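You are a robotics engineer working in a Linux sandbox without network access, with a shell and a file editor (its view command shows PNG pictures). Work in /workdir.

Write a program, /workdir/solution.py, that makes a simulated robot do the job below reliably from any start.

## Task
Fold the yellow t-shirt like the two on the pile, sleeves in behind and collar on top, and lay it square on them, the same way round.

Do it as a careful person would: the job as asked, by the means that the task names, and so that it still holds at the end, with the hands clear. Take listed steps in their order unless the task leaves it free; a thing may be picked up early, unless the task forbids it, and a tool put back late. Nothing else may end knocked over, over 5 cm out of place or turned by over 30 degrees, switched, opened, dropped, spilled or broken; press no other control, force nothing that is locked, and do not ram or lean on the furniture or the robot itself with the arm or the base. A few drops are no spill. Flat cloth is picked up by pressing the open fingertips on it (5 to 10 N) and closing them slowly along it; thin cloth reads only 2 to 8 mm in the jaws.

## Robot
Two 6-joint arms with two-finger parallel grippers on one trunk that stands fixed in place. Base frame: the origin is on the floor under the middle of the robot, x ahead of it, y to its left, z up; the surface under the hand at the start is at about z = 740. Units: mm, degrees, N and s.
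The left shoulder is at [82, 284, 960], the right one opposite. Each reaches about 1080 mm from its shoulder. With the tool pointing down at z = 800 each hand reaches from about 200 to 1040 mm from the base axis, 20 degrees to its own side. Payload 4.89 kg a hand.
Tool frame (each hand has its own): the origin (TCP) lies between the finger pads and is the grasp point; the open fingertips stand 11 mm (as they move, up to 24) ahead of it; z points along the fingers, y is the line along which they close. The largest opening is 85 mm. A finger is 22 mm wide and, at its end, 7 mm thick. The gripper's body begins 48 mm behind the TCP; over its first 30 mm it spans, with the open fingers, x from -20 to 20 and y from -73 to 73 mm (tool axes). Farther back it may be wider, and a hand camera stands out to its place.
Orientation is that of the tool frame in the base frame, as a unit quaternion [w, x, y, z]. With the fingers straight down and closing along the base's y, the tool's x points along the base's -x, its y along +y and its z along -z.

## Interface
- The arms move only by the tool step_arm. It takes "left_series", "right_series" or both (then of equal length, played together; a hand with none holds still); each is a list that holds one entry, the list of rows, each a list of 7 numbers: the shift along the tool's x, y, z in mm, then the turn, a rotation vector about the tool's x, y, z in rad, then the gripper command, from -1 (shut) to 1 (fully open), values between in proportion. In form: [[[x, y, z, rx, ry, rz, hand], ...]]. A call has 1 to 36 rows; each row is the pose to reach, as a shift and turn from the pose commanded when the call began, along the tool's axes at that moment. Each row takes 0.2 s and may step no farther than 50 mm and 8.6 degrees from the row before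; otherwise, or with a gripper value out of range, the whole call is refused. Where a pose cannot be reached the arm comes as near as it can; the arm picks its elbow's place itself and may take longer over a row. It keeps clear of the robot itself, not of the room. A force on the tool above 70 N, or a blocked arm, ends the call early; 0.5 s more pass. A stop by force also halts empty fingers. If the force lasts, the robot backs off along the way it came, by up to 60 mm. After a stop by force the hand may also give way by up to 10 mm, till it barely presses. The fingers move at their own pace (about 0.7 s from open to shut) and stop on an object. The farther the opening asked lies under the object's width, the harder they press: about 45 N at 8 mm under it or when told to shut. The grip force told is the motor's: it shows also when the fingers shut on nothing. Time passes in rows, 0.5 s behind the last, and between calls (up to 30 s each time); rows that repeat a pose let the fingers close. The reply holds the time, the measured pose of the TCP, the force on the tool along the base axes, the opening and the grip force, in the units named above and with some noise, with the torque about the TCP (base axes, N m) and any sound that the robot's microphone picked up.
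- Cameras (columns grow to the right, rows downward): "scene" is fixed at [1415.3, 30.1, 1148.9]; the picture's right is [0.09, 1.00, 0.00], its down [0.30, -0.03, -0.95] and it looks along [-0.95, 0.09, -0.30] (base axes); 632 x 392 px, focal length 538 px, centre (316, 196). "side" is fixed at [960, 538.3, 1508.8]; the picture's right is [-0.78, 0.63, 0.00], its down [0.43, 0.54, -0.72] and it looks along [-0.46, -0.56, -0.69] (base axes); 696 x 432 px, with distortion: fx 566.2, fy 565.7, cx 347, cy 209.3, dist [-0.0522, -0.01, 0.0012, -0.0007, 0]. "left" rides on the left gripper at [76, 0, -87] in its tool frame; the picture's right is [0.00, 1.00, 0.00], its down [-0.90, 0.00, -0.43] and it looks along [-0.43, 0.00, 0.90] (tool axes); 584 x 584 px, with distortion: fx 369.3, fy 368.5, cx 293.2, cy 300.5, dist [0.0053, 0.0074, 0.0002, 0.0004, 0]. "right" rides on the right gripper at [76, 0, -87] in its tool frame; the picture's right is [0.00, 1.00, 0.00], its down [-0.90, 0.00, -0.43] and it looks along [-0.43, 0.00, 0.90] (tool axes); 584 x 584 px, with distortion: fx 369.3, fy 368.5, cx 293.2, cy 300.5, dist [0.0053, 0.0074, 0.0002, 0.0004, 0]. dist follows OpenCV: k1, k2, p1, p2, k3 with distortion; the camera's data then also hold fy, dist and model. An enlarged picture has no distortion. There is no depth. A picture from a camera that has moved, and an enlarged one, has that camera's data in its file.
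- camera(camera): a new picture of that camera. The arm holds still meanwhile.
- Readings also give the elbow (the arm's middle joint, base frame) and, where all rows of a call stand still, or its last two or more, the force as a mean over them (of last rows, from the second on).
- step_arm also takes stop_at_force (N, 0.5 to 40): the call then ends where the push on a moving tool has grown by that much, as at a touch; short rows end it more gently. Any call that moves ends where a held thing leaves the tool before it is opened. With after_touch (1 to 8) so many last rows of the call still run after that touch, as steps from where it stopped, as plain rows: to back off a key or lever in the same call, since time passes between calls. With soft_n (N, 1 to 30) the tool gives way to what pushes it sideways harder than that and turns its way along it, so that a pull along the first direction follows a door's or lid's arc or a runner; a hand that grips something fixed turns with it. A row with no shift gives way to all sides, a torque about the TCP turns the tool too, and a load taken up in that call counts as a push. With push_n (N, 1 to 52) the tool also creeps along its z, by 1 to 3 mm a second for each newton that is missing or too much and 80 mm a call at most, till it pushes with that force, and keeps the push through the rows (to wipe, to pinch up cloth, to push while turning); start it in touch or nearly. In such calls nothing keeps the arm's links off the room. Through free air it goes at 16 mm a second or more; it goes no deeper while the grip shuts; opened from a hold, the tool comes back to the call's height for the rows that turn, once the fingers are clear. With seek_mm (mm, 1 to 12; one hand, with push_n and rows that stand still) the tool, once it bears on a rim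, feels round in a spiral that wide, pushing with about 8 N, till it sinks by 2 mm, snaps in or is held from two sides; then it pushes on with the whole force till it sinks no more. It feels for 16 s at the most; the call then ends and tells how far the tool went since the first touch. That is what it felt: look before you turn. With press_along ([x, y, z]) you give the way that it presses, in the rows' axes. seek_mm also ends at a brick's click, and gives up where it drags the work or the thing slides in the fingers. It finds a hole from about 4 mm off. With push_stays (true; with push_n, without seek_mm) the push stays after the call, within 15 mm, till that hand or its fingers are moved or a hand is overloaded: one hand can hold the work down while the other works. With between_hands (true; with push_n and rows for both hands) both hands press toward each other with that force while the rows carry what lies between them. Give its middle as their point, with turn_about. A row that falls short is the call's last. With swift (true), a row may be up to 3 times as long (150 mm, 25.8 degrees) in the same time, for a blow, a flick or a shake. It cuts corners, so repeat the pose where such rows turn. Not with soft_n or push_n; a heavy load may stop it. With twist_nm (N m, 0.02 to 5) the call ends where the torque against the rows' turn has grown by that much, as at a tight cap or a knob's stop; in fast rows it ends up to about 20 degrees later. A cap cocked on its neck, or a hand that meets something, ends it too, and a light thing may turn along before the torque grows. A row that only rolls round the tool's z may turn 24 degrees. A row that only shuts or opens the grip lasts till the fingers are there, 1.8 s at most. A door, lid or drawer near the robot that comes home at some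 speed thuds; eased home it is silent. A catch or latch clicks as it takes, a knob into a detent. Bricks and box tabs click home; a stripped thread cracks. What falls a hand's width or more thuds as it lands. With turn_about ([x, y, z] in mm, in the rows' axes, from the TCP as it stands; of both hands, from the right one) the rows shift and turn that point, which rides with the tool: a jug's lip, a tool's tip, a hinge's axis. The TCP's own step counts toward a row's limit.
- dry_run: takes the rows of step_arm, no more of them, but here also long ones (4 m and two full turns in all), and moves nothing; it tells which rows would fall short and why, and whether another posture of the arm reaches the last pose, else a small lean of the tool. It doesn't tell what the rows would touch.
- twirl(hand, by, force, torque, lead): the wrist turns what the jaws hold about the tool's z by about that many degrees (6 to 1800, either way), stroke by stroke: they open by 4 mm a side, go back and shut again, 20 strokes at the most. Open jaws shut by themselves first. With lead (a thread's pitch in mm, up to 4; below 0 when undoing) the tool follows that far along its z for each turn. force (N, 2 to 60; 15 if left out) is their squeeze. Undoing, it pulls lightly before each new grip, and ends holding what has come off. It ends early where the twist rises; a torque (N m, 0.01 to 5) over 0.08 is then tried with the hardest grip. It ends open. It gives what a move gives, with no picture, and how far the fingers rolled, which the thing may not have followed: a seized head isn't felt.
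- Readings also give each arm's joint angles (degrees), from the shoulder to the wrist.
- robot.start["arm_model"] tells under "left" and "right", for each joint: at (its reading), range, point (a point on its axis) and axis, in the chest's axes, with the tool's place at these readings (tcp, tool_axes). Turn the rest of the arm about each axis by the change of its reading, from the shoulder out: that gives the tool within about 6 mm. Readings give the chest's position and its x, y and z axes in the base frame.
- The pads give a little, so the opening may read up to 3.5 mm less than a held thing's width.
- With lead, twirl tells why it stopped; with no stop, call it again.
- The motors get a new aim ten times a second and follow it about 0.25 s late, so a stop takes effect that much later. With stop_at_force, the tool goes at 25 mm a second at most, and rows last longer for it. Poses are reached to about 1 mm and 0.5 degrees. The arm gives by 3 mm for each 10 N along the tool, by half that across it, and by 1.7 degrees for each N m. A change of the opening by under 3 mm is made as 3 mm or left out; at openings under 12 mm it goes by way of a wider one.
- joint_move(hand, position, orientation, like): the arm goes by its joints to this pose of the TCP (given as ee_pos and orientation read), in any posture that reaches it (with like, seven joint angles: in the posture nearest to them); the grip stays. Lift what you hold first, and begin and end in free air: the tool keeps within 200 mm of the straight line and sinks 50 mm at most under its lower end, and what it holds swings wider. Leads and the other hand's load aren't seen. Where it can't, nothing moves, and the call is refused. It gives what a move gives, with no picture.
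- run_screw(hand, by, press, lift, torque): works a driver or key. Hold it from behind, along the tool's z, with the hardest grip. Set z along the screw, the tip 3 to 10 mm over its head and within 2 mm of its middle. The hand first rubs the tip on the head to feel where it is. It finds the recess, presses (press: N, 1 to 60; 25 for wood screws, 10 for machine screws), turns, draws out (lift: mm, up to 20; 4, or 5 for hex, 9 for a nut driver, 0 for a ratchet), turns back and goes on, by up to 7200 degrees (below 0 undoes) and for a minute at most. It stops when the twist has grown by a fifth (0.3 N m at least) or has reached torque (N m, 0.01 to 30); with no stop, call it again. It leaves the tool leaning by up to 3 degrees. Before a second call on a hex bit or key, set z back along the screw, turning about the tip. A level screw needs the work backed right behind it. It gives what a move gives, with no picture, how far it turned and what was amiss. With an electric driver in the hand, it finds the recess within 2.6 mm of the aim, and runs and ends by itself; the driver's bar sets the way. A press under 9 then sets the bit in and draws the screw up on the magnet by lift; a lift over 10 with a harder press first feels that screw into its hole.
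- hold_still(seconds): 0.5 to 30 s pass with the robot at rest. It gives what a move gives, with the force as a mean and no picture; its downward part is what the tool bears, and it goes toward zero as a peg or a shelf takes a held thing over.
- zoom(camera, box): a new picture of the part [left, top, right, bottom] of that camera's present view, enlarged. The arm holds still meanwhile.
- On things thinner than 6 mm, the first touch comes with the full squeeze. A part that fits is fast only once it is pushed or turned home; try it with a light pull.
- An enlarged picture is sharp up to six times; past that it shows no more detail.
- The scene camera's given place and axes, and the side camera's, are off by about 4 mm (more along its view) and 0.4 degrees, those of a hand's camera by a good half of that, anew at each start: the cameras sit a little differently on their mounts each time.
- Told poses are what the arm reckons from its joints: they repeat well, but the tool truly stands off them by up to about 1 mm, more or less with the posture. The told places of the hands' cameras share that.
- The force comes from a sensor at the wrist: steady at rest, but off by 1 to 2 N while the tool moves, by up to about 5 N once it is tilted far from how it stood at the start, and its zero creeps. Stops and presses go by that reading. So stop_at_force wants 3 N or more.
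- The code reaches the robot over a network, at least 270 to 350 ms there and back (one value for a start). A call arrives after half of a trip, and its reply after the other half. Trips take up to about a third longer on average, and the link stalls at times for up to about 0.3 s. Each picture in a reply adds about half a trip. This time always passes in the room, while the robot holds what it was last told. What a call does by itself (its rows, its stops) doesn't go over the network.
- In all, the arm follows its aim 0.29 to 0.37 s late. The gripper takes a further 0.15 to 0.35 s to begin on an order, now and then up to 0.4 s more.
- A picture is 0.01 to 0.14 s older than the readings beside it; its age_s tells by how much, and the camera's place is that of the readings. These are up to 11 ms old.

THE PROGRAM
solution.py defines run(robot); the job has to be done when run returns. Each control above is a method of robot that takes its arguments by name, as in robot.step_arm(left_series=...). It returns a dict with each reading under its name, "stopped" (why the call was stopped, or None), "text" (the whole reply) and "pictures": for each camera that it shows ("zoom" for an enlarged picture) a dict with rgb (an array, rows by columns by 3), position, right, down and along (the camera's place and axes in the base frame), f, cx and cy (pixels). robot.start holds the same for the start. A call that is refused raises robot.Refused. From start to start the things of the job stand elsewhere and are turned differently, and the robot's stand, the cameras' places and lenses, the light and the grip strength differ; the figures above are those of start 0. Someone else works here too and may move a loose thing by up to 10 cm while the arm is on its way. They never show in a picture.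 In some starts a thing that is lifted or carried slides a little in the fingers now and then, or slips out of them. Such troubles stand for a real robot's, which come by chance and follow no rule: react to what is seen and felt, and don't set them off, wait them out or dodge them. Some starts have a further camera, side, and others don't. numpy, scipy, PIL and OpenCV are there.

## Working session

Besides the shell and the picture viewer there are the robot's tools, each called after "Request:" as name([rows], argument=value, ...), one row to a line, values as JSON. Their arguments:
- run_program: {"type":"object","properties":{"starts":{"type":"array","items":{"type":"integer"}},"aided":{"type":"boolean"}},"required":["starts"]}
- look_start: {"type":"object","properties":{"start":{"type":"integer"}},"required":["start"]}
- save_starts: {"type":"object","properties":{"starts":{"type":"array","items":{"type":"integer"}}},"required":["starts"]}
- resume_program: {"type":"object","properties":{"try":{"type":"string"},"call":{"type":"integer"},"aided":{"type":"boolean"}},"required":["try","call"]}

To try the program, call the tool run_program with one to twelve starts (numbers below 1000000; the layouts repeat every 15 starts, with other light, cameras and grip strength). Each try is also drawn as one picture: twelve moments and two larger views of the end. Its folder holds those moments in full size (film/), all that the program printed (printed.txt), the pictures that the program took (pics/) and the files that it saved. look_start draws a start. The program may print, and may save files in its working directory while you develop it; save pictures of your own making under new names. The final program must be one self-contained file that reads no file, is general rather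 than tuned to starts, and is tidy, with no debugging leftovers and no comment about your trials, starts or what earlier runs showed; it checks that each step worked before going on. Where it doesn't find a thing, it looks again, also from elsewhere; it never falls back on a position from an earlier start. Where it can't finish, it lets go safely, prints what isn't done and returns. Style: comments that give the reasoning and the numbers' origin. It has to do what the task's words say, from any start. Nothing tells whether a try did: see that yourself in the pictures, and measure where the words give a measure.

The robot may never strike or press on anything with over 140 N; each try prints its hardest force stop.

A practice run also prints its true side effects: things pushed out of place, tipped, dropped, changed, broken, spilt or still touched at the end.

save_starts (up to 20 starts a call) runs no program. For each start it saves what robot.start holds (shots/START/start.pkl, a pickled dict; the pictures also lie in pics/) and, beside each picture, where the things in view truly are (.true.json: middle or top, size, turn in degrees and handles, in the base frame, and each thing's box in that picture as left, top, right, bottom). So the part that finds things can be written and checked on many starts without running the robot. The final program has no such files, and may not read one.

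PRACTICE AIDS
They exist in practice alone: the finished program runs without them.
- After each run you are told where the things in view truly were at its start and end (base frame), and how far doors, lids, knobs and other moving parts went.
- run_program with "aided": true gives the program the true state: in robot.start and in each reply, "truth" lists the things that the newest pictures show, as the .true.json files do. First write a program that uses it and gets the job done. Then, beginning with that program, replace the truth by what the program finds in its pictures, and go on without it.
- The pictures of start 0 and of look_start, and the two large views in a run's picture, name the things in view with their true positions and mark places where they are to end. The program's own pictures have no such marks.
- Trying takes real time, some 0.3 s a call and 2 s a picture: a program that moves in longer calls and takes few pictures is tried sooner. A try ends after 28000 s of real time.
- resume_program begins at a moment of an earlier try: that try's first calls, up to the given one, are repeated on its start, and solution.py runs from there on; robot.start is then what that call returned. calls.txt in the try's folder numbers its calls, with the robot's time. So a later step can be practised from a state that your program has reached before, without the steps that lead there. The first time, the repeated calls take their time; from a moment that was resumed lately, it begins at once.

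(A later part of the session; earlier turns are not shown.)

Request:
run_program(starts=[0,2,3,4,5,7,8,9,10,11,12,13], aided=true)

```text
start 0: the program ran to its end; ended at 65 s after 32 calls; force stops 0; side effects: none; picture: runs/013_start0/film.png
truly, at the start (base frame, mm): yellow t-shirt middle [801.0, 66.0, 762.0], its own corners (two of the hem, then the upper outer ends) [[767.0, 85.0, 742.0], [749.0, 69.0, 742.0], [782.0, -23.0, 741.0], [730.0, 183.0, 743.0]], the middle of its top edge [817.0, 114.0, 741.0], 27% lying open; folded red t-shirt middle [839.0, -186.0, 771.0], turned -93.0 degrees; folded blue t-shirt middle [849.0, -187.0, 750.0], turned -96.0 degrees
truly, at the end (base frame, mm): yellow t-shirt middle [798.0, 56.0, 759.0], its own corners (two of the hem, then the upper outer ends) [[756.0, 75.0, 743.0], [744.0, 57.0, 741.0], [784.0, -26.0, 745.0], [740.0, 193.0, 744.0]], the middle of its top edge [814.0, 112.0, 741.0], 27% lying open; folded red t-shirt middle [839.0, -186.0, 771.0], turned -93.0 degrees; folded blue t-shirt middle [849.0, -187.0, 750.0], turned -96.0 degrees
Not done: the yellow t-shirt is not neatly on the pile; the controller broke the call off; the robot may have moved

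start 2: the program ran to its end; ended at 65 s after 32 calls; force stops 0; side effects: none; picture: runs/013_start2/film.png
truly, at the start (base frame, mm): yellow t-shirt middle [703.0, -82.0, 762.0], its own corners (two of the hem, then the upper outer ends) [[664.0, -74.0, 742.0], [652.0, -95.0, 741.0], [710.0, -173.0, 741.0], [601.0, 9.0, 743.0]], the middle of its top edge [704.0, -32.0, 741.0], 27% lying open; folded red t-shirt middle [740.0, -361.0, 771.0], turned -90.0 degrees; folded blue t-shirt middle [750.0, -358.0, 750.0], turned -92.0 degrees
truly, at the end (base frame, mm): yellow t-shirt middle [702.0, -92.0, 759.0], its own corners (two of the hem, then the upper outer ends) [[655.0, -86.0, 743.0], [649.0, -106.0, 741.0], [717.0, -173.0, 741.0], [601.0, 15.0, 741.0]], the middle of its top edge [701.0, -33.0, 741.0], 27% lying open; folded red t-shirt middle [740.0, -361.0, 771.0], turned -90.0 degrees; folded blue t-shirt middle [750.0, -358.0, 750.0], turned -92.0 degrees
Not done: the yellow t-shirt is not neatly on the pile; the controller broke the call off; the robot may have moved

start 3: the program ran to its end; ended at 432 s after 148 calls; force stops 0; side effects: none; picture: runs/013_start3/film.png
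truly, at the start (base frame, mm): yellow t-shirt middle [844.0, -177.0, 762.0], its own corners (two of the hem, then the upper outer ends) [[804.0, -176.0, 742.0], [796.0, -198.0, 741.0], [867.0, -265.0, 741.0], [727.0, -105.0, 743.0]], the middle of its top edge [836.0, -127.0, 741.0], 27% lying open; folded red t-shirt middle [880.0, -485.0, 771.0], turned -69.0 degrees; folded blue t-shirt middle [888.0, -476.0, 750.0], turned -72.0 degrees
truly, at the end (base frame, mm): yellow t-shirt middle [356.0, -345.0, 754.0], its own corners (two of the hem, then the upper outer ends) [[329.0, -588.0, 750.0], [461.0, -387.0, 763.0], [329.0, -162.0, 753.0], [496.0, -450.0, 741.0]], the middle of its top edge [312.0, -319.0, 741.0], 32% lying open

start 4: the program ran to its end; ended at 345 s after 115 calls; force stops 0; side effects: none; picture: runs/013_start4/film.png
truly, at the start (base frame, mm): yellow t-shirt middle [794.0, -222.0, 762.0], its own corners (two of the hem, then the upper outer ends) [[755.0, -216.0, 742.0], [744.0, -237.0, 741.0], [807.0, -311.0, 741.0], [686.0, -137.0, 742.0]], the middle of its top edge [791.0, -171.0, 741.0], 28% lying open; folded red t-shirt middle [828.0, -521.0, 771.0], turned -88.0 degrees; folded blue t-shirt middle [839.0, -516.0, 750.0], turned -90.0 degrees
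truly, at the end (base frame, mm): yellow t-shirt middle [822.0, -527.0, 797.0], its own corners (two of the hem, then the upper outer ends) [[908.0, -487.0, 792.0], [895.0, -568.0, 790.0], [824.0, -511.0, 797.0], [829.0, -464.0, 792.0]], the middle of its top edge [934.0, -511.0, 783.0], 28% lying open; folded red t-shirt middle [830.0, -521.0, 771.0], turned -89.0 degrees; folded blue t-shirt middle [840.0, -516.0, 750.0], turned -89.0 degrees
The yellow t-shirt lies folded on the pile.

start 5: the program ran to its end; ended at 245 s after 88 calls; force stops 0; side effects: none; picture: runs/013_start5/film.png
truly, at the start (base frame, mm): yellow t-shirt middle [708.0, 26.0, 762.0], its own corners (two of the hem, then the upper outer ends) [[669.0, 34.0, 742.0], [657.0, 13.0, 742.0], [715.0, -65.0, 741.0], [607.0, 117.0, 743.0]], the middle of its top edge [709.0, 76.0, 741.0], 27% lying open; folded red t-shirt middle [791.0, -253.0, 771.0], turned -112.0 degrees; folded blue t-shirt middle [800.0, -249.0, 750.0], turned -114.0 degrees
truly, at the end (base frame, mm): yellow t-shirt middle [776.0, -241.0, 797.0], its own corners (two of the hem, then the upper outer ends) [[909.0, -250.0, 788.0], [824.0, -344.0, 785.0], [734.0, -304.0, 792.0], [815.0, -199.0, 797.0]], the middle of its top edge [869.0, -287.0, 789.0], 28% lying open; folded red t-shirt middle [791.0, -253.0, 771.0], turned -112.0 degrees; folded blue t-shirt middle [800.0, -249.0, 750.0], turned -114.0 degrees
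The yellow t-shirt lies folded on the pile.

start 7: the program ran to its end; ended at 433 s after 143 calls; force stops 1, the hardest at 70 N; side effects: none; picture: runs/013_start7/film.png
truly, at the start (base frame, mm): yellow t-shirt middle [733.0, 359.0, 762.0], its own corners (two of the hem, then the upper outer ends) [[696.0, 372.0, 742.0], [682.0, 352.0, 741.0], [731.0, 268.0, 741.0], [647.0, 466.0, 734.0]], the middle of its top edge [739.0, 409.0, 741.0], 27% lying open
truly, at the end (base frame, mm): yellow t-shirt middle [411.0, -49.0, 754.0], its own corners (two of the hem, then the upper outer ends) [[398.0, 44.0, 765.0], [324.0, -43.0, 770.0], [374.0, -65.0, 767.0], [437.0, 19.0, 757.0]], the middle of its top edge [319.0, 40.0, 748.0], 33% lying open

start 8: the program ran to its end; ended at 444 s after 147 calls; force stops 0; side effects: child tee is still touched; picture: runs/013_start8/film.png
truly, at the start (base frame, mm): yellow t-shirt middle [842.0, -171.0, 762.0], its own corners (two of the hem, then the upper outer ends) [[802.0, -172.0, 742.0], [796.0, -195.0, 741.0], [871.0, -257.0, 741.0], [721.0, -107.0, 743.0]], the middle of its top edge [830.0, -122.0, 741.0], 27% lying open; folded red t-shirt middle [807.0, -482.0, 771.0], turned -105.0 degrees; folded blue t-shirt middle [817.0, -482.0, 750.0], turned -107.0 degrees
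truly, at the end (base frame, mm): yellow t-shirt middle [426.0, -393.0, 757.0], its own corners (two of the hem, then the upper outer ends) [[504.0, -497.0, 761.0], [432.0, -421.0, 741.0], [514.0, -360.0, 745.0], [425.0, -165.0, 779.0]], the middle of its top edge [375.0, -395.0, 758.0], 28% lying open; folded red t-shirt middle [807.0, -482.0, 771.0], turned -105.0 degrees; folded blue t-shirt middle [817.0, -482.0, 750.0], turned -107.0 degrees
Beginning again: the hem could not be folded up

start 9: the program ran to its end; ended at 304 s after 100 calls; force stops 0; side effects: none; picture: runs/013_start9/film.png
truly, at the start (base frame, mm): yellow t-shirt middle [836.0, -206.0, 762.0], its own corners (two of the hem, then the upper outer ends) [[798.0, -200.0, 742.0], [786.0, -221.0, 742.0], [847.0, -296.0, 741.0], [731.0, -119.0, 743.0]], the middle of its top edge [835.0, -156.0, 741.0], 27% lying open
truly, at the end (base frame, mm): yellow t-shirt middle [869.0, -511.0, 796.0], its own corners (two of the hem, then the upper outer ends) [[961.0, -472.0, 808.0], [971.0, -543.0, 794.0], [846.0, -521.0, 796.0], [891.0, -451.0, 799.0]], the middle of its top edge [938.0, -493.0, 819.0], 26% lying open; folded red t-shirt middle [888.0, -497.0, 771.0], turned -78.0 degrees; folded blue t-shirt middle [899.0, -489.0, 750.0], turned -79.0 degrees
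The yellow t-shirt lies folded on the pile.

start 10: the program ran to its end; ended at 248 s after 87 calls; force stops 0; side effects: none; picture: runs/013_start10/film.png
truly, at the start (base frame, mm): yellow t-shirt middle [743.0, 20.0, 766.0], its own corners (two of the hem, then the upper outer ends) [[707.0, 34.0, 742.0], [694.0, 14.0, 742.0], [750.0, -66.0, 741.0], [648.0, 110.0, 741.0]], the middle of its top edge [748.0, 75.0, 741.0], 24% lying open; folded red t-shirt middle [766.0, -286.0, 771.0], turned -95.0 degrees; folded blue t-shirt middle [776.0, -287.0, 750.0], turned -97.0 degrees
truly, at the end (base frame, mm): yellow t-shirt middle [746.0, -285.0, 797.0], its own corners (two of the hem, then the upper outer ends) [[866.0, -268.0, 798.0], [828.0, -357.0, 801.0], [736.0, -320.0, 788.0], [759.0, -253.0, 797.0]], the middle of its top edge [844.0, -270.0, 798.0], 26% lying open; folded red t-shirt middle [766.0, -286.0, 771.0], turned -95.0 degrees; folded blue t-shirt middle [776.0, -287.0, 750.0], turned -97.0 degrees
The yellow t-shirt lies folded on the pile.

start 11: the program ran to its end; ended at 243 s after 86 calls; force stops 0; side effects: none; picture: runs/013_start11/film.png
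truly, at the start (base frame, mm): yellow t-shirt middle [736.0, 29.0, 766.0], its own corners (two of the hem, then the upper outer ends) [[699.0, 38.0, 742.0], [688.0, 17.0, 742.0], [753.0, -56.0, 741.0], [631.0, 106.0, 741.0]], the middle of its top edge [735.0, 83.0, 741.0], 24% lying open; folded red t-shirt middle [746.0, -256.0, 771.0], turned -82.0 degrees; folded blue t-shirt middle [757.0, -245.0, 750.0], turned -84.0 degrees
truly, at the end (base frame, mm): yellow t-shirt middle [734.0, -256.0, 796.0], its own corners (two of the hem, then the upper outer ends) [[820.0, -187.0, 806.0], [843.0, -281.0, 800.0], [742.0, -319.0, 791.0], [732.0, -207.0, 791.0]], the middle of its top edge [830.0, -236.0, 793.0], 27% lying open; folded red t-shirt middle [746.0, -256.0, 771.0], turned -82.0 degrees; folded blue t-shirt middle [757.0, -245.0, 750.0], turned -84.0 degrees
The yellow t-shirt lies folded on the pile.

start 12: the program ran to its end; ended at 434 s after 143 calls; force stops 0; side effects: child tee is still touched; picture: runs/013_start12/film.png
truly, at the start (base frame, mm): yellow t-shirt middle [759.0, -105.0, 762.0], its own corners (two of the hem, then the upper outer ends) [[721.0, -97.0, 742.0], [709.0, -117.0, 742.0], [766.0, -196.0, 741.0], [658.0, -13.0, 743.0]], the middle of its top edge [760.0, -55.0, 741.0], 27% lying open; folded red t-shirt middle [808.0, -429.0, 771.0], turned -114.0 degrees; folded blue t-shirt middle [817.0, -424.0, 750.0], turned -116.0 degrees
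truly, at the end (base frame, mm): yellow t-shirt middle [530.0, -250.0, 748.0], its own corners (two of the hem, then the upper outer ends) [[653.0, -76.0, 762.0], [714.0, -141.0, 761.0], [538.0, -369.0, 776.0], [413.0, -248.0, 768.0]], the middle of its top edge [383.0, -380.0, 742.0], 58% lying open; folded blue t-shirt middle [817.0, -424.0, 750.0], turned -116.0 degrees; folded red t-shirt middle [808.0, -429.0, 771.0], turned -113.0 degrees

start 13: the program ran to its end; ended at 257 s after 93 calls; force stops 0; side effects: none; picture: runs/013_start13/film.png
truly, at the start (base frame, mm): yellow t-shirt middle [696.0, 330.0, 762.0], its own corners (two of the hem, then the upper outer ends) [[660.0, 346.0, 742.0], [645.0, 328.0, 742.0], [685.0, 240.0, 741.0], [615.0, 440.0, 743.0]], the middle of its top edge [708.0, 379.0, 741.0], 27% lying open; folded red t-shirt middle [749.0, 60.0, 771.0], turned -64.0 degrees; folded blue t-shirt middle [756.0, 65.0, 750.0], turned -67.0 degrees
truly, at the end (base frame, mm): yellow t-shirt middle [733.0, 55.0, 794.0], its own corners (two of the hem, then the upper outer ends) [[801.0, 141.0, 794.0], [842.0, 53.0, 792.0], [741.0, 45.0, 793.0], [739.0, 113.0, 791.0]], the middle of its top edge [823.0, 116.0, 794.0], 28% lying open; folded red t-shirt middle [749.0, 60.0, 771.0], turned -64.0 degrees; folded blue t-shirt middle [756.0, 65.0, 750.0], turned -67.0 degrees
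The yellow t-shirt lies folded on the pile.
```

```bash
cd /workdir; tail -6 runs/013_start0/log.txt | cut -c1-260; tail -3 runs/013_start0/calls.txt | cut -c1-400; cat runs/013_start0/printed.txt; for s in 4 5 9 10 11 13; do echo == $s; grep -v '^t=\|^pic' runs/013_start$s/log.txt | cut -c1-230; done
```

```text
pic p08_o #26 {'own_corners': [[767.0, 85.0, 742.0], [749.0, 69.0, 742.0], [782.0, -23.0, 741.0], [730.0, 183.0, 743.0]], 'neck': [817.0, 114.0, 741.0], 'top_z': 809.0, 'lies_open': 0.27}
t=42.8 #27 real=4 | r9 [805, -66, 1081] F=[-1.6, 1.9, 0.4] w=85.1 
pic p09_o #29 {'own_corners': [[767.0, 85.0, 742.0], [749.0, 69.0, 742.0], [782.0, -23.0, 741.0], [730.0, 183.0, 743.0]], 'neck': [817.0, 114.0, 741.0], 'top_z': 809.0, 'lies_open': 0.27}
plan_lay ([340.0, -210.0], 190, (0, 0))
t=62.5 #30 real=80 | l5 [756, 188, 915] F=[-0.6, 0.1, 0.0] w=36.0 
t=64.9 #31 real=47 | r5 [784, -21, 919] F=[-0.7, -0.6, -0.1] w=36.3 
29 44.4 s camera
30 62.5 s step_arm
31 64.9 s step_arm
Not done: the yellow t-shirt is not neatly on the pile; the controller broke the call off; the robot may have moved
== 4
start 4 {'round': 13, 'bite': 54, 'press': 1.3, 'scoop': 5, 'push': 10, 'share': 0.73}
survey [826.2, -519.5] 2.9 181.6 219.3 781.4 739.5
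plan_lay ([330.0, -410.0], 180, (0, 0))
is_flat False 1.5 312.0 96.0 280.0
plan_lay ([700.0, -230.0], 40, (0, 0))
is_flat True 0.7 316.1 139.6 416.0
open_out [712.4, -214.6] -136.6 316.1
fold_sides [559.4, -359.3] -136.3 203.0 441.3
fold_hem [538.4, -381.0] -134.1 202.0 244.5 (0.2, 14, 2)
see_pile [826.6, -520.7] 4.1
push_pile [1.0, 0.1] 20.0
see_pile [835.9, -518.3] 5.0
push_pile [-0.1, 1.0] 318.3
see_pile [811.7, -209.5] 7.2
stack (1, 14, 0)
fault None [-95.1, 108.9, -109.7, 126.1] 5.8 196.0 232.9 TRUE corners [[105, -94], [-89, -104], [-79, 87], [96, 107]] neck [21.0, 103.0] top 47.0 pile [814.0, -210.0] -84.0
push_pile [0.1, -1.0] 311.4
see_stack [824.1, -320.8] 4.6 TRUE corners [[104, -93], [-90, -104], [-84, 86], [92, 108]] neck [17.0, 104.0] top 46.0 pile [819.0, -324.0] -85.0
push_pile [0.1, -1.0] 199.5
see_stack [835.5, -527.8] -0.6 TRUE corners [[-99, -105], [-94, 86], [83, 109], [95, -93]] neck [8.0, 104.0] top 46.0 pile [830.0, -521.0] -89.0
== 5
start 5 {'round': 13, 'bite': 54, 'press': 3, 'scoop': 0, 'push': 60, 'share': 0.69}
survey [786.1, -253.2] -20.9 181.3 219.2 780.7 739.5
plan_lay ([320.0, -330.0], 190, (0, 0))
is_flat False 1.4 316.5 100.5 286.0
plan_lay ([640.0, 30.0], 45, (0, 0))
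is_flat True 0.3 320.0 138.4 413.0
open_out [660.1, 28.4] -136.9 320.0
fold_sides [508.5, -112.7] -137.1 191.5 438.4
fold_hem [437.0, -180.9] -142.0 193.0 241.4 (0.2, 7, 0)
see_pile [786.3, -253.2] -21.0
stack (0.6, 7, 0)
fault None [-102.4, 109.9, -126.3, 111.0] -23.4 199.0 228.3 TRUE corners [[-81, -126], [-95, 70], [100, 84], [109, -82]] neck [-2.0, 85.0] top 38.0 pile [791.0, -253.0] -112.0
== 9
start 9 {'round': 13, 'bite': 54, 'press': 3, 'scoop': 0, 'push': 10, 'share': 0.73}
survey [890.1, -498.1] 14.0 177.1 216.1 781.6 739.3
plan_lay ([360.0, -420.0], 180, (0, 0))
is_flat False 1.1 310.9 94.8 271.0
plan_lay ([730.0, -230.0], 45, (0, 0))
is_flat True 0.4 318.4 137.5 416.0
open_out [744.7, -217.2] -135.4 318.4
fold_sides [596.7, -368.0] -134.7 196.5 429.7
fold_hem [569.8, -382.0] -137.4 193.0 239.1 (0.2, 14, 2)
see_pile [890.2, -497.8] 14.0
push_pile [-0.2, 1.0] 300.0
see_pile [814.2, -213.3] 17.4
stack (1, 14, 0)
fault None [-91.9, 108.8, -118.1, 97.8] 13.0 191.0 217.9 TRUE corners [[109, -104], [-86, -117], [-87, 73], [86, 78]] neck [8.0, 49.0] top 54.0 pile [818.0, -213.0] -74.0
push_pile [0.2, -1.0] 294.4
see_stack [879.4, -509.1] 9.6 TRUE corners [[96, -103], [-100, -117], [-102, 72], [72, 79]] neck [-6.0, 50.0] top 54.0 pile [888.0, -497.0] -78.0
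== 10
start 10 {'round': 13, 'bite': 46, 'press': 1.3, 'scoop': 5, 'push': 10, 'share': 0.69}
survey [764.6, -287.8] -4.2 179.5 217.5 781.7 739.9
plan_lay ([300.0, -320.0], 190, (0, 0))
is_flat False 0.8 316.0 103.4 291.0
plan_lay ([640.0, 10.0], 40, (0, 0))
is_flat True 0.7 318.9 137.2 419.0
open_out [647.4, 22.6] -138.7 318.9
fold_sides [490.1, -118.1] -138.3 186.5 436.9
fold_hem [416.4, -183.6] -139.6 185.5 230.8 (0.2, 7, 0)
see_pile [764.6, -287.4] -4.2
stack (1, 7, 0)
fault None [-98.2, 95.2, -111.9, 105.3] -5.9 190.0 215.7 TRUE corners [[-96, -109], [-79, 68], [89, 80], [97, -101]] neck [23.0, 76.0] top 39.0 pile [766.0, -286.0] -95.0
== 11
start 11 {'round': 13, 'bite': 54, 'press': 3, 'scoop': 0, 'push': 10, 'share': 0.76}
survey [744.9, -255.7] 9.3 178.9 218.4 780.2 739.5
plan_lay ([270.0, -230.0], 170, (0, 0))
is_flat False 1.8 310.3 98.2 278.0
plan_lay ([620.0, 20.0], 40, (0, 0))
is_flat True 0.8 315.2 135.3 419.0
open_out [640.8, 31.3] -138.3 315.2
fold_sides [481.1, -109.6] -139.4 201.5 436.3
fold_hem [407.3, -172.4] -137.8 203.5 227.6 (0.2, 7, 0)
see_pile [744.6, -256.1] 9.6
stack (1, 7, 0)
fault None [-98.5, 103.8, -115.7, 103.4] 8.1 195.5 212.7 TRUE corners [[102, -97], [-96, -101], [-80, 94], [110, 75]] neck [8.0, 86.0] top 36.0 pile [746.0, -256.0] -82.0
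== 13
start 13 {'round': 13, 'bite': 62, 'press': 3, 'scoop': 0, 'push': 10, 'share': 0.69}
survey [746.6, 57.5] 27.7 179.7 219.3 779.8 738.6
plan_lay ([330.0, -260.0], 190, (0, 0))
is_flat False 1.5 313.1 95.6 269.0
plan_lay ([610.0, -250.0], -45, (0, 0))
is_flat True 0.6 321.1 141.6 421.0
open_out [620.8, -271.5] 135.5 321.1
fold_sides [462.9, -127.6] 134.8 187.0 437.7
fold_hem [397.6, -59.2] 136.3 195.0 238.8 (1, 0, 0)
see_pile [746.0, 57.9] 27.1
stack (1, 7, 0)
fault None [-98.8, 101.4, -117.9, 101.8] 28.3 194.0 220.6 TRUE corners [[94, -115], [-94, -111], [-85, 85], [102, 79]] neck [18.0, 91.0] top 43.0 pile [749.0, 60.0] -64.0
```

```bash
cd /workdir; for s in 3 7 8 12; do echo == $s; grep -v '^t=\|^pic' runs/013_start$s/log.txt | cut -c1-200; done
```

```text
== 3
start 3 {'round': 13, 'bite': 62, 'press': 3, 'scoop': 0, 'push': 10, 'share': 0.76}
survey [875.5, -489.3] 21.0 180.6 218.7 780.8 739.1
plan_lay ([330.0, -410.0], 180, (0, 0))
is_flat False 1.4 312.5 97.8 281.0
plan_lay ([760.0, -200.0], 40, (0, 0))
MISHAP stopped in row 2 (left hand): the held thing left the tool; the commanded pose is now the measured one
plan_lay ([330.0, -410.0], 180, (0, 0))
MISHAP stopped in row 2 (right hand): the held thing left the tool; the commanded pose is now the measured one
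plan_lay ([330.0, -410.0], 180, (0, 0))
MISHAP stopped in row 4 (right hand): the held thing left the tool; the commanded pose is now the measured one
plan_lay ([330.0, -410.0], 180, (0, 0))
MISHAP a pose is out of reach
plan_lay ([330.0, -410.0], 180, (0, 0))
plan_lay ([330.0, -410.0], 180, (0, 0))
plan_lay ([330.0, -410.0], 180, (0, 0))
time up
== 7
start 7 {'round': 13, 'bite': 46, 'press': 3, 'scoop': 0, 'push': 10, 'share': 0.76}
survey [780.8, 60.1] 11.6 181.5 220.9 781.3 739.6
plan_lay ([290.0, 10.0], 180, (180, 0))
plan_lay None
plan_lay ([290.0, 10.0], 180, (0, 0))
plan_lay ([290.0, 10.0], 180, (0, 0))
plan_lay ([290.0, 10.0], 180, (0, 0))
MISHAP stopped in row 31 (right hand): the force on the tool passed its limit at 70 N (the readings are from after the stop); the commanded pose is now the measured one
plan_lay ([290.0, 10.0], 180, (0, 0))
is_flat True 0.9 307.9 131.3 409.0
plan_lay ([600.0, -250.0], -50, (0, 0))
is_flat True 0.5 308.3 134.3 418.0
open_out [612.3, -253.5] 134.7 308.3
fold_sides [462.3, -101.3] 134.5 207.0 424.4
fold_hem [396.9, -42.0] 133.6 209.0 248.2 (1, 0, 0)
see_pile [781.0, 59.6] 12.3
time up
== 8
start 8 {'round': 13, 'bite': 62, 'press': 1.3, 'scoop': 0, 'push': 10, 'share': 0.73}
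survey [805.2, -480.5] -14.2 181.1 219.4 781.4 739.7
plan_lay ([310.0, -380.0], 180, (0, 0))
is_flat False 1.5 313.1 102.0 285.0
plan_lay ([680.0, -170.0], 45, (0, 0))
is_flat True 0.7 320.8 141.8 421.0
open_out [685.9, -151.3] -130.9 320.8
fold_sides [548.4, -310.7] -132.6 187.5 441.6
MISHAP the hem could not be folded up
plan_lay ([310.0, -380.0], 180, (0, 0))
is_flat False 0.9 291.4 123.4 433.0
plan_lay ([310.0, -380.0], 180, (0, 180))
plan_lay ([310.0, -380.0], 180, (0, 0))
plan_lay ([310.0, -380.0], 180, (0, 0))
MISHAP stopped in row 3 (right hand): the held thing left the tool; the commanded pose is now the measured one
plan_lay ([310.0, -380.0], 180, (0, 0))
time up
== 12
start 12 {'round': 13, 'bite': 46, 'press': 3, 'scoop': 0, 'push': 10, 'share': 0.73}
survey [804.5, -426.6] -23.9 181.2 219.2 780.1 739.2
plan_lay ([320.0, -350.0], 180, (0, 0))
is_flat False 1.7 314.0 99.4 278.0
plan_lay ([680.0, -130.0], 40, (0, 0))
MISHAP stopped in row 2 (right hand): the held thing left the tool; the commanded pose is now the measured one
plan_lay ([320.0, -350.0], 180, (0, 180))
plan_lay None
plan_lay None
plan_lay None
drag
plan_lay None
plan_lay ([320.0, -350.0], 180, (0, 0))
plan_lay ([320.0, -350.0], 180, (0, 0))
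is_flat False 2.5 295.1 97.3 284.0
plan_lay ([680.0, -130.0], 40, (0, 0))
is_flat True 1.1 307.1 132.9 420.0
open_out [679.4, -94.8] -133.5 307.1
MISHAP a pinch missed the cloth
fold_sides [531.4, -245.3] -135.8 212.0 434.1
time up
```

```bash
cd /workdir; cat my/pk.py; ls runs/013_start4 | head -50 | tr '\n' ' '; tail -4 runs/013_start2/log.txt | cut -c1-200; grep -h 'real=' runs/013_start*/log.txt | sed 's/.*real=\([0-9]*\).*/\1/' | sort -n | tail -5; rm -f my/v.png; python my/pk.py 013 4,5,9,10,11,13 'end' 3 520
```

```text
"""sheet of pictures cropped about the yellow blob: pk.py RUN starts regex cols size [last]"""
exec(open('/workdir/my/off.py').read()); import re
run,starts,rx,cols,size=sys.argv[1],sys.argv[2].split(','),sys.argv[3],int(sys.argv[4]),int(sys.argv[5]); ims=[]
for s in starts:
    fs=[f for f in sorted(glob.glob(f'/workdir/runs/{run}_start{s}/p*.pkl')) if re.search(rx,f.split('/')[-1])]
    if len(sys.argv)>6: fs=fs[-int(sys.argv[6]):]
    for f in fs:
        p,t,d=load(f); rgb=p['rgb']; m=largest(morph(is_yellow(rgb.astype(float))&(p['clear']>0),cv2.MORPH_OPEN,2))
        if m.sum()<50: m[:]=1
        y,x=np.nonzero(m); c=np.array([(x.min()+x.max())/2,(y.min()+y.max())/2]); h=max(np.ptp(x),np.ptp(y))*.5+22
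        k=size/(2*h); im=cv2.warpAffine(bgr(rgb),np.array([[k,0,size/2-k*c[0]],[0,k,size/2-k*c[1]]]),(size,size),flags=cv2.INTER_CUBIC); text(im,s+' '+f.split('/')[-1][:-4]); ims.append(im)
ims+=[ims[0]*0]*(-len(ims)%cols); cv2.imwrite('/workdir/my/v.png',np.vstack([np.hstack(ims[i:i+cols]) for i in range(0,len(ims),cols)]))
calls.txt film film.png log.txt p01_s.pkl p02_s.pkl p03_s.pkl p04_s.pkl p05_s.pkl p06_s.pkl p07_o.pkl p08_o.pkl p09_o.pkl p10_o.pkl p11_o.pkl p12_f.pkl p13_f.pkl p14_f.pkl p15_f.pkl p16_half.pkl p17_st.pkl p18_st.pkl p19_st.pkl p20_st.pkl p21_end.pkl p22_side.pkl p23_back.pkl p24_back.pkl pics printed.txt solution.py pic p09_o #29 {'own_corners': [[664.0, -74.0, 742.0], [652.0, -95.0, 741.0], [710.0, -173.0, 741.0], [601.0, 9.0, 743.0]], 'neck': [704.0, -32.0, 741.0], 'top_z': 809.0, 'lies_open': 0.27}
plan_lay ([270.0, -320.0], 170, (0, 0))
t=62.5 #30 real=66 | l5 [625, 19, 915] F=[0.0, 0.1, -0.4] w=36.4 
t=64.8 #31 real=36 | r5 [714, -172, 918] F=[-0.4, 0.0, -0.5] w=36.4 
361
385
442
446
465
```

View /workdir/my/v.png

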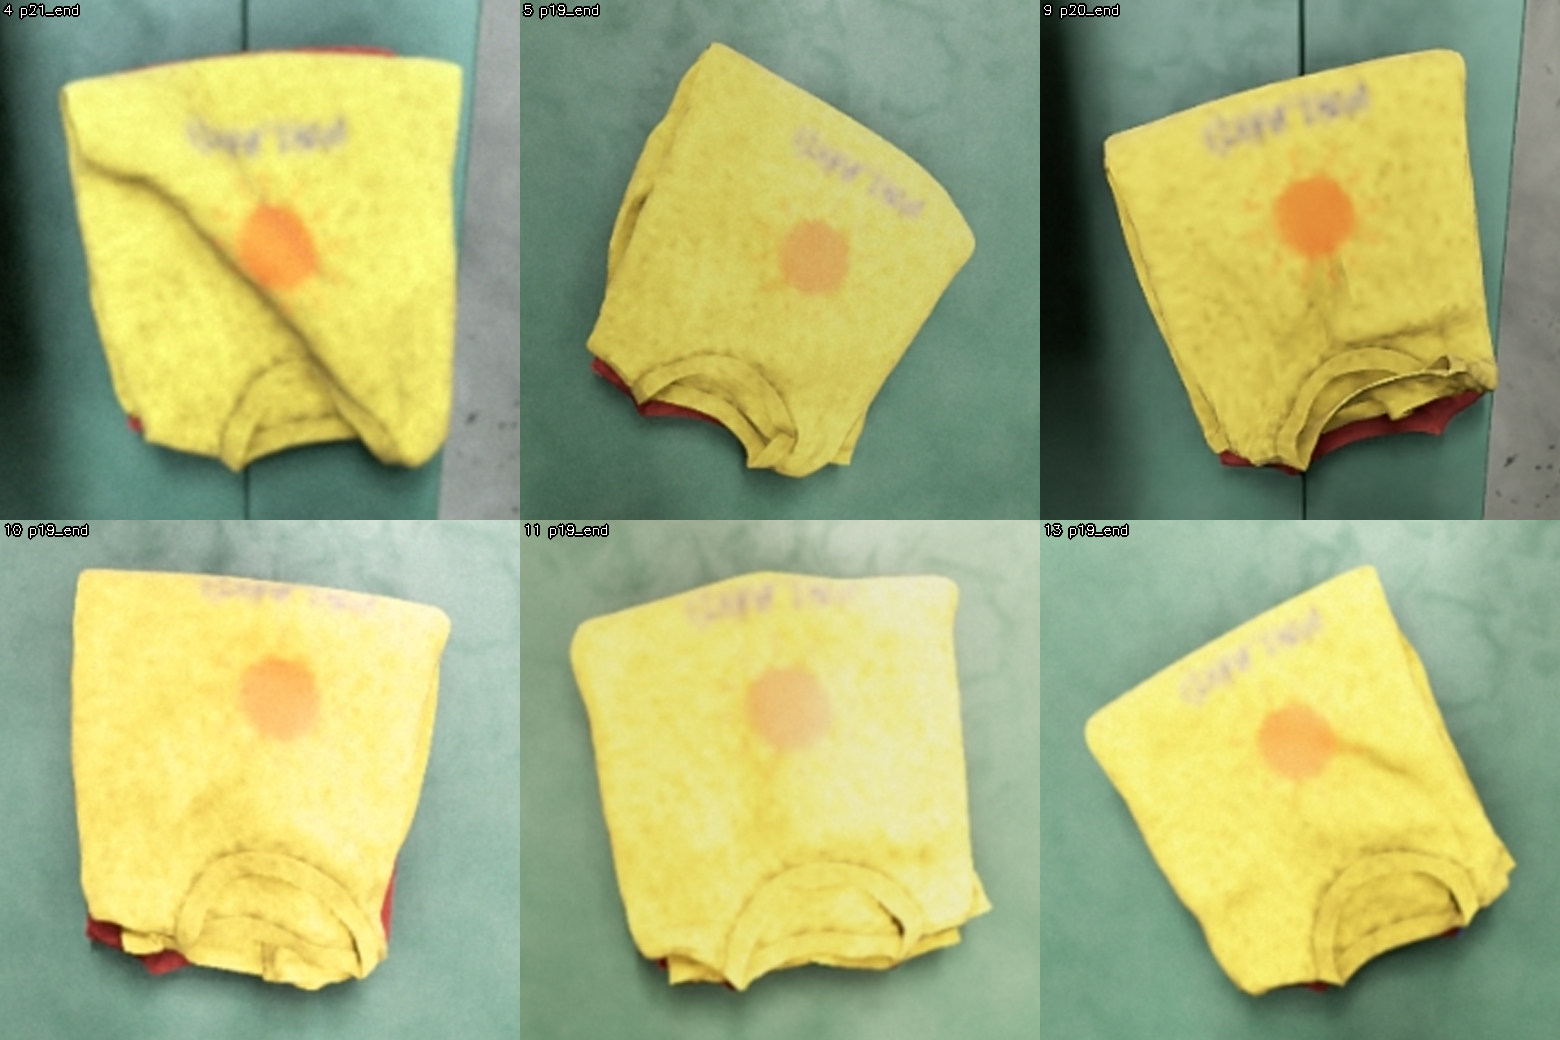

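```bash
cd /workdir; rm -f my/v.png; python my/pk.py 013 4,5,9,10,11,13 'p11_o|p1[2345]_f|p16_half' 6 310
```

```text
(no output)
```

View /workdir/my/v.png

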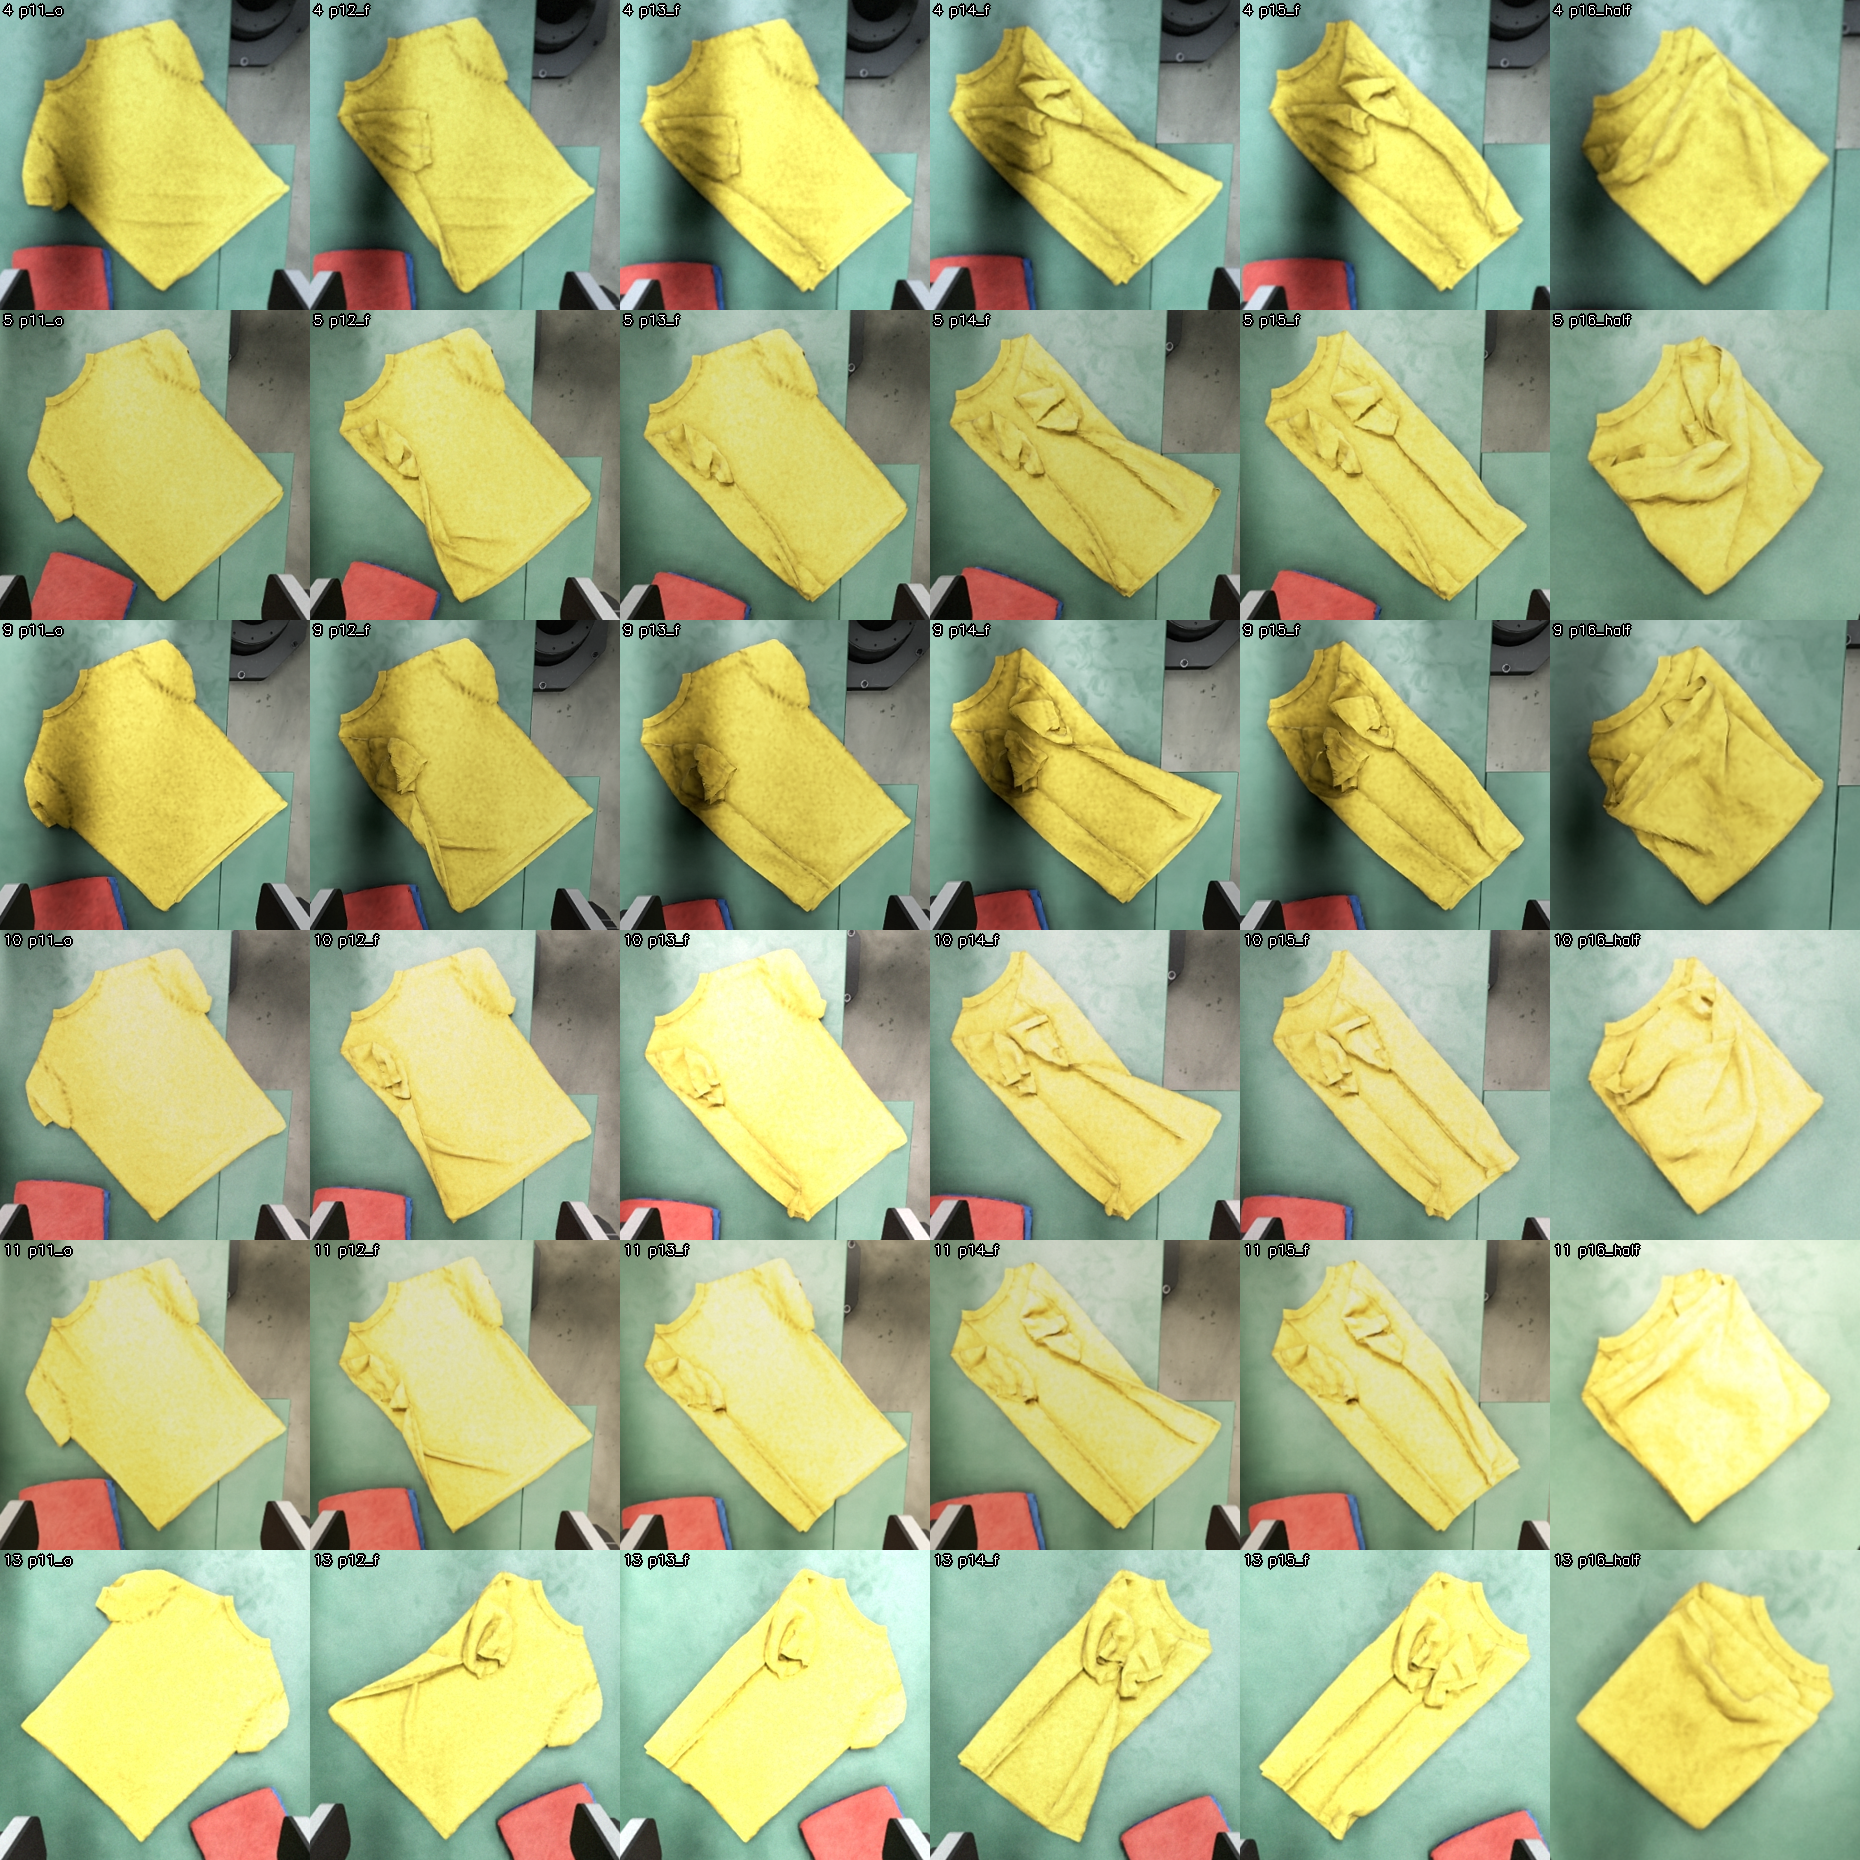

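```bash
cd /workdir; rm -f my/v.png; python my/pk.py 013 4,5,9,10,11,13 'side' 3 560
```

```text
(no output)
```

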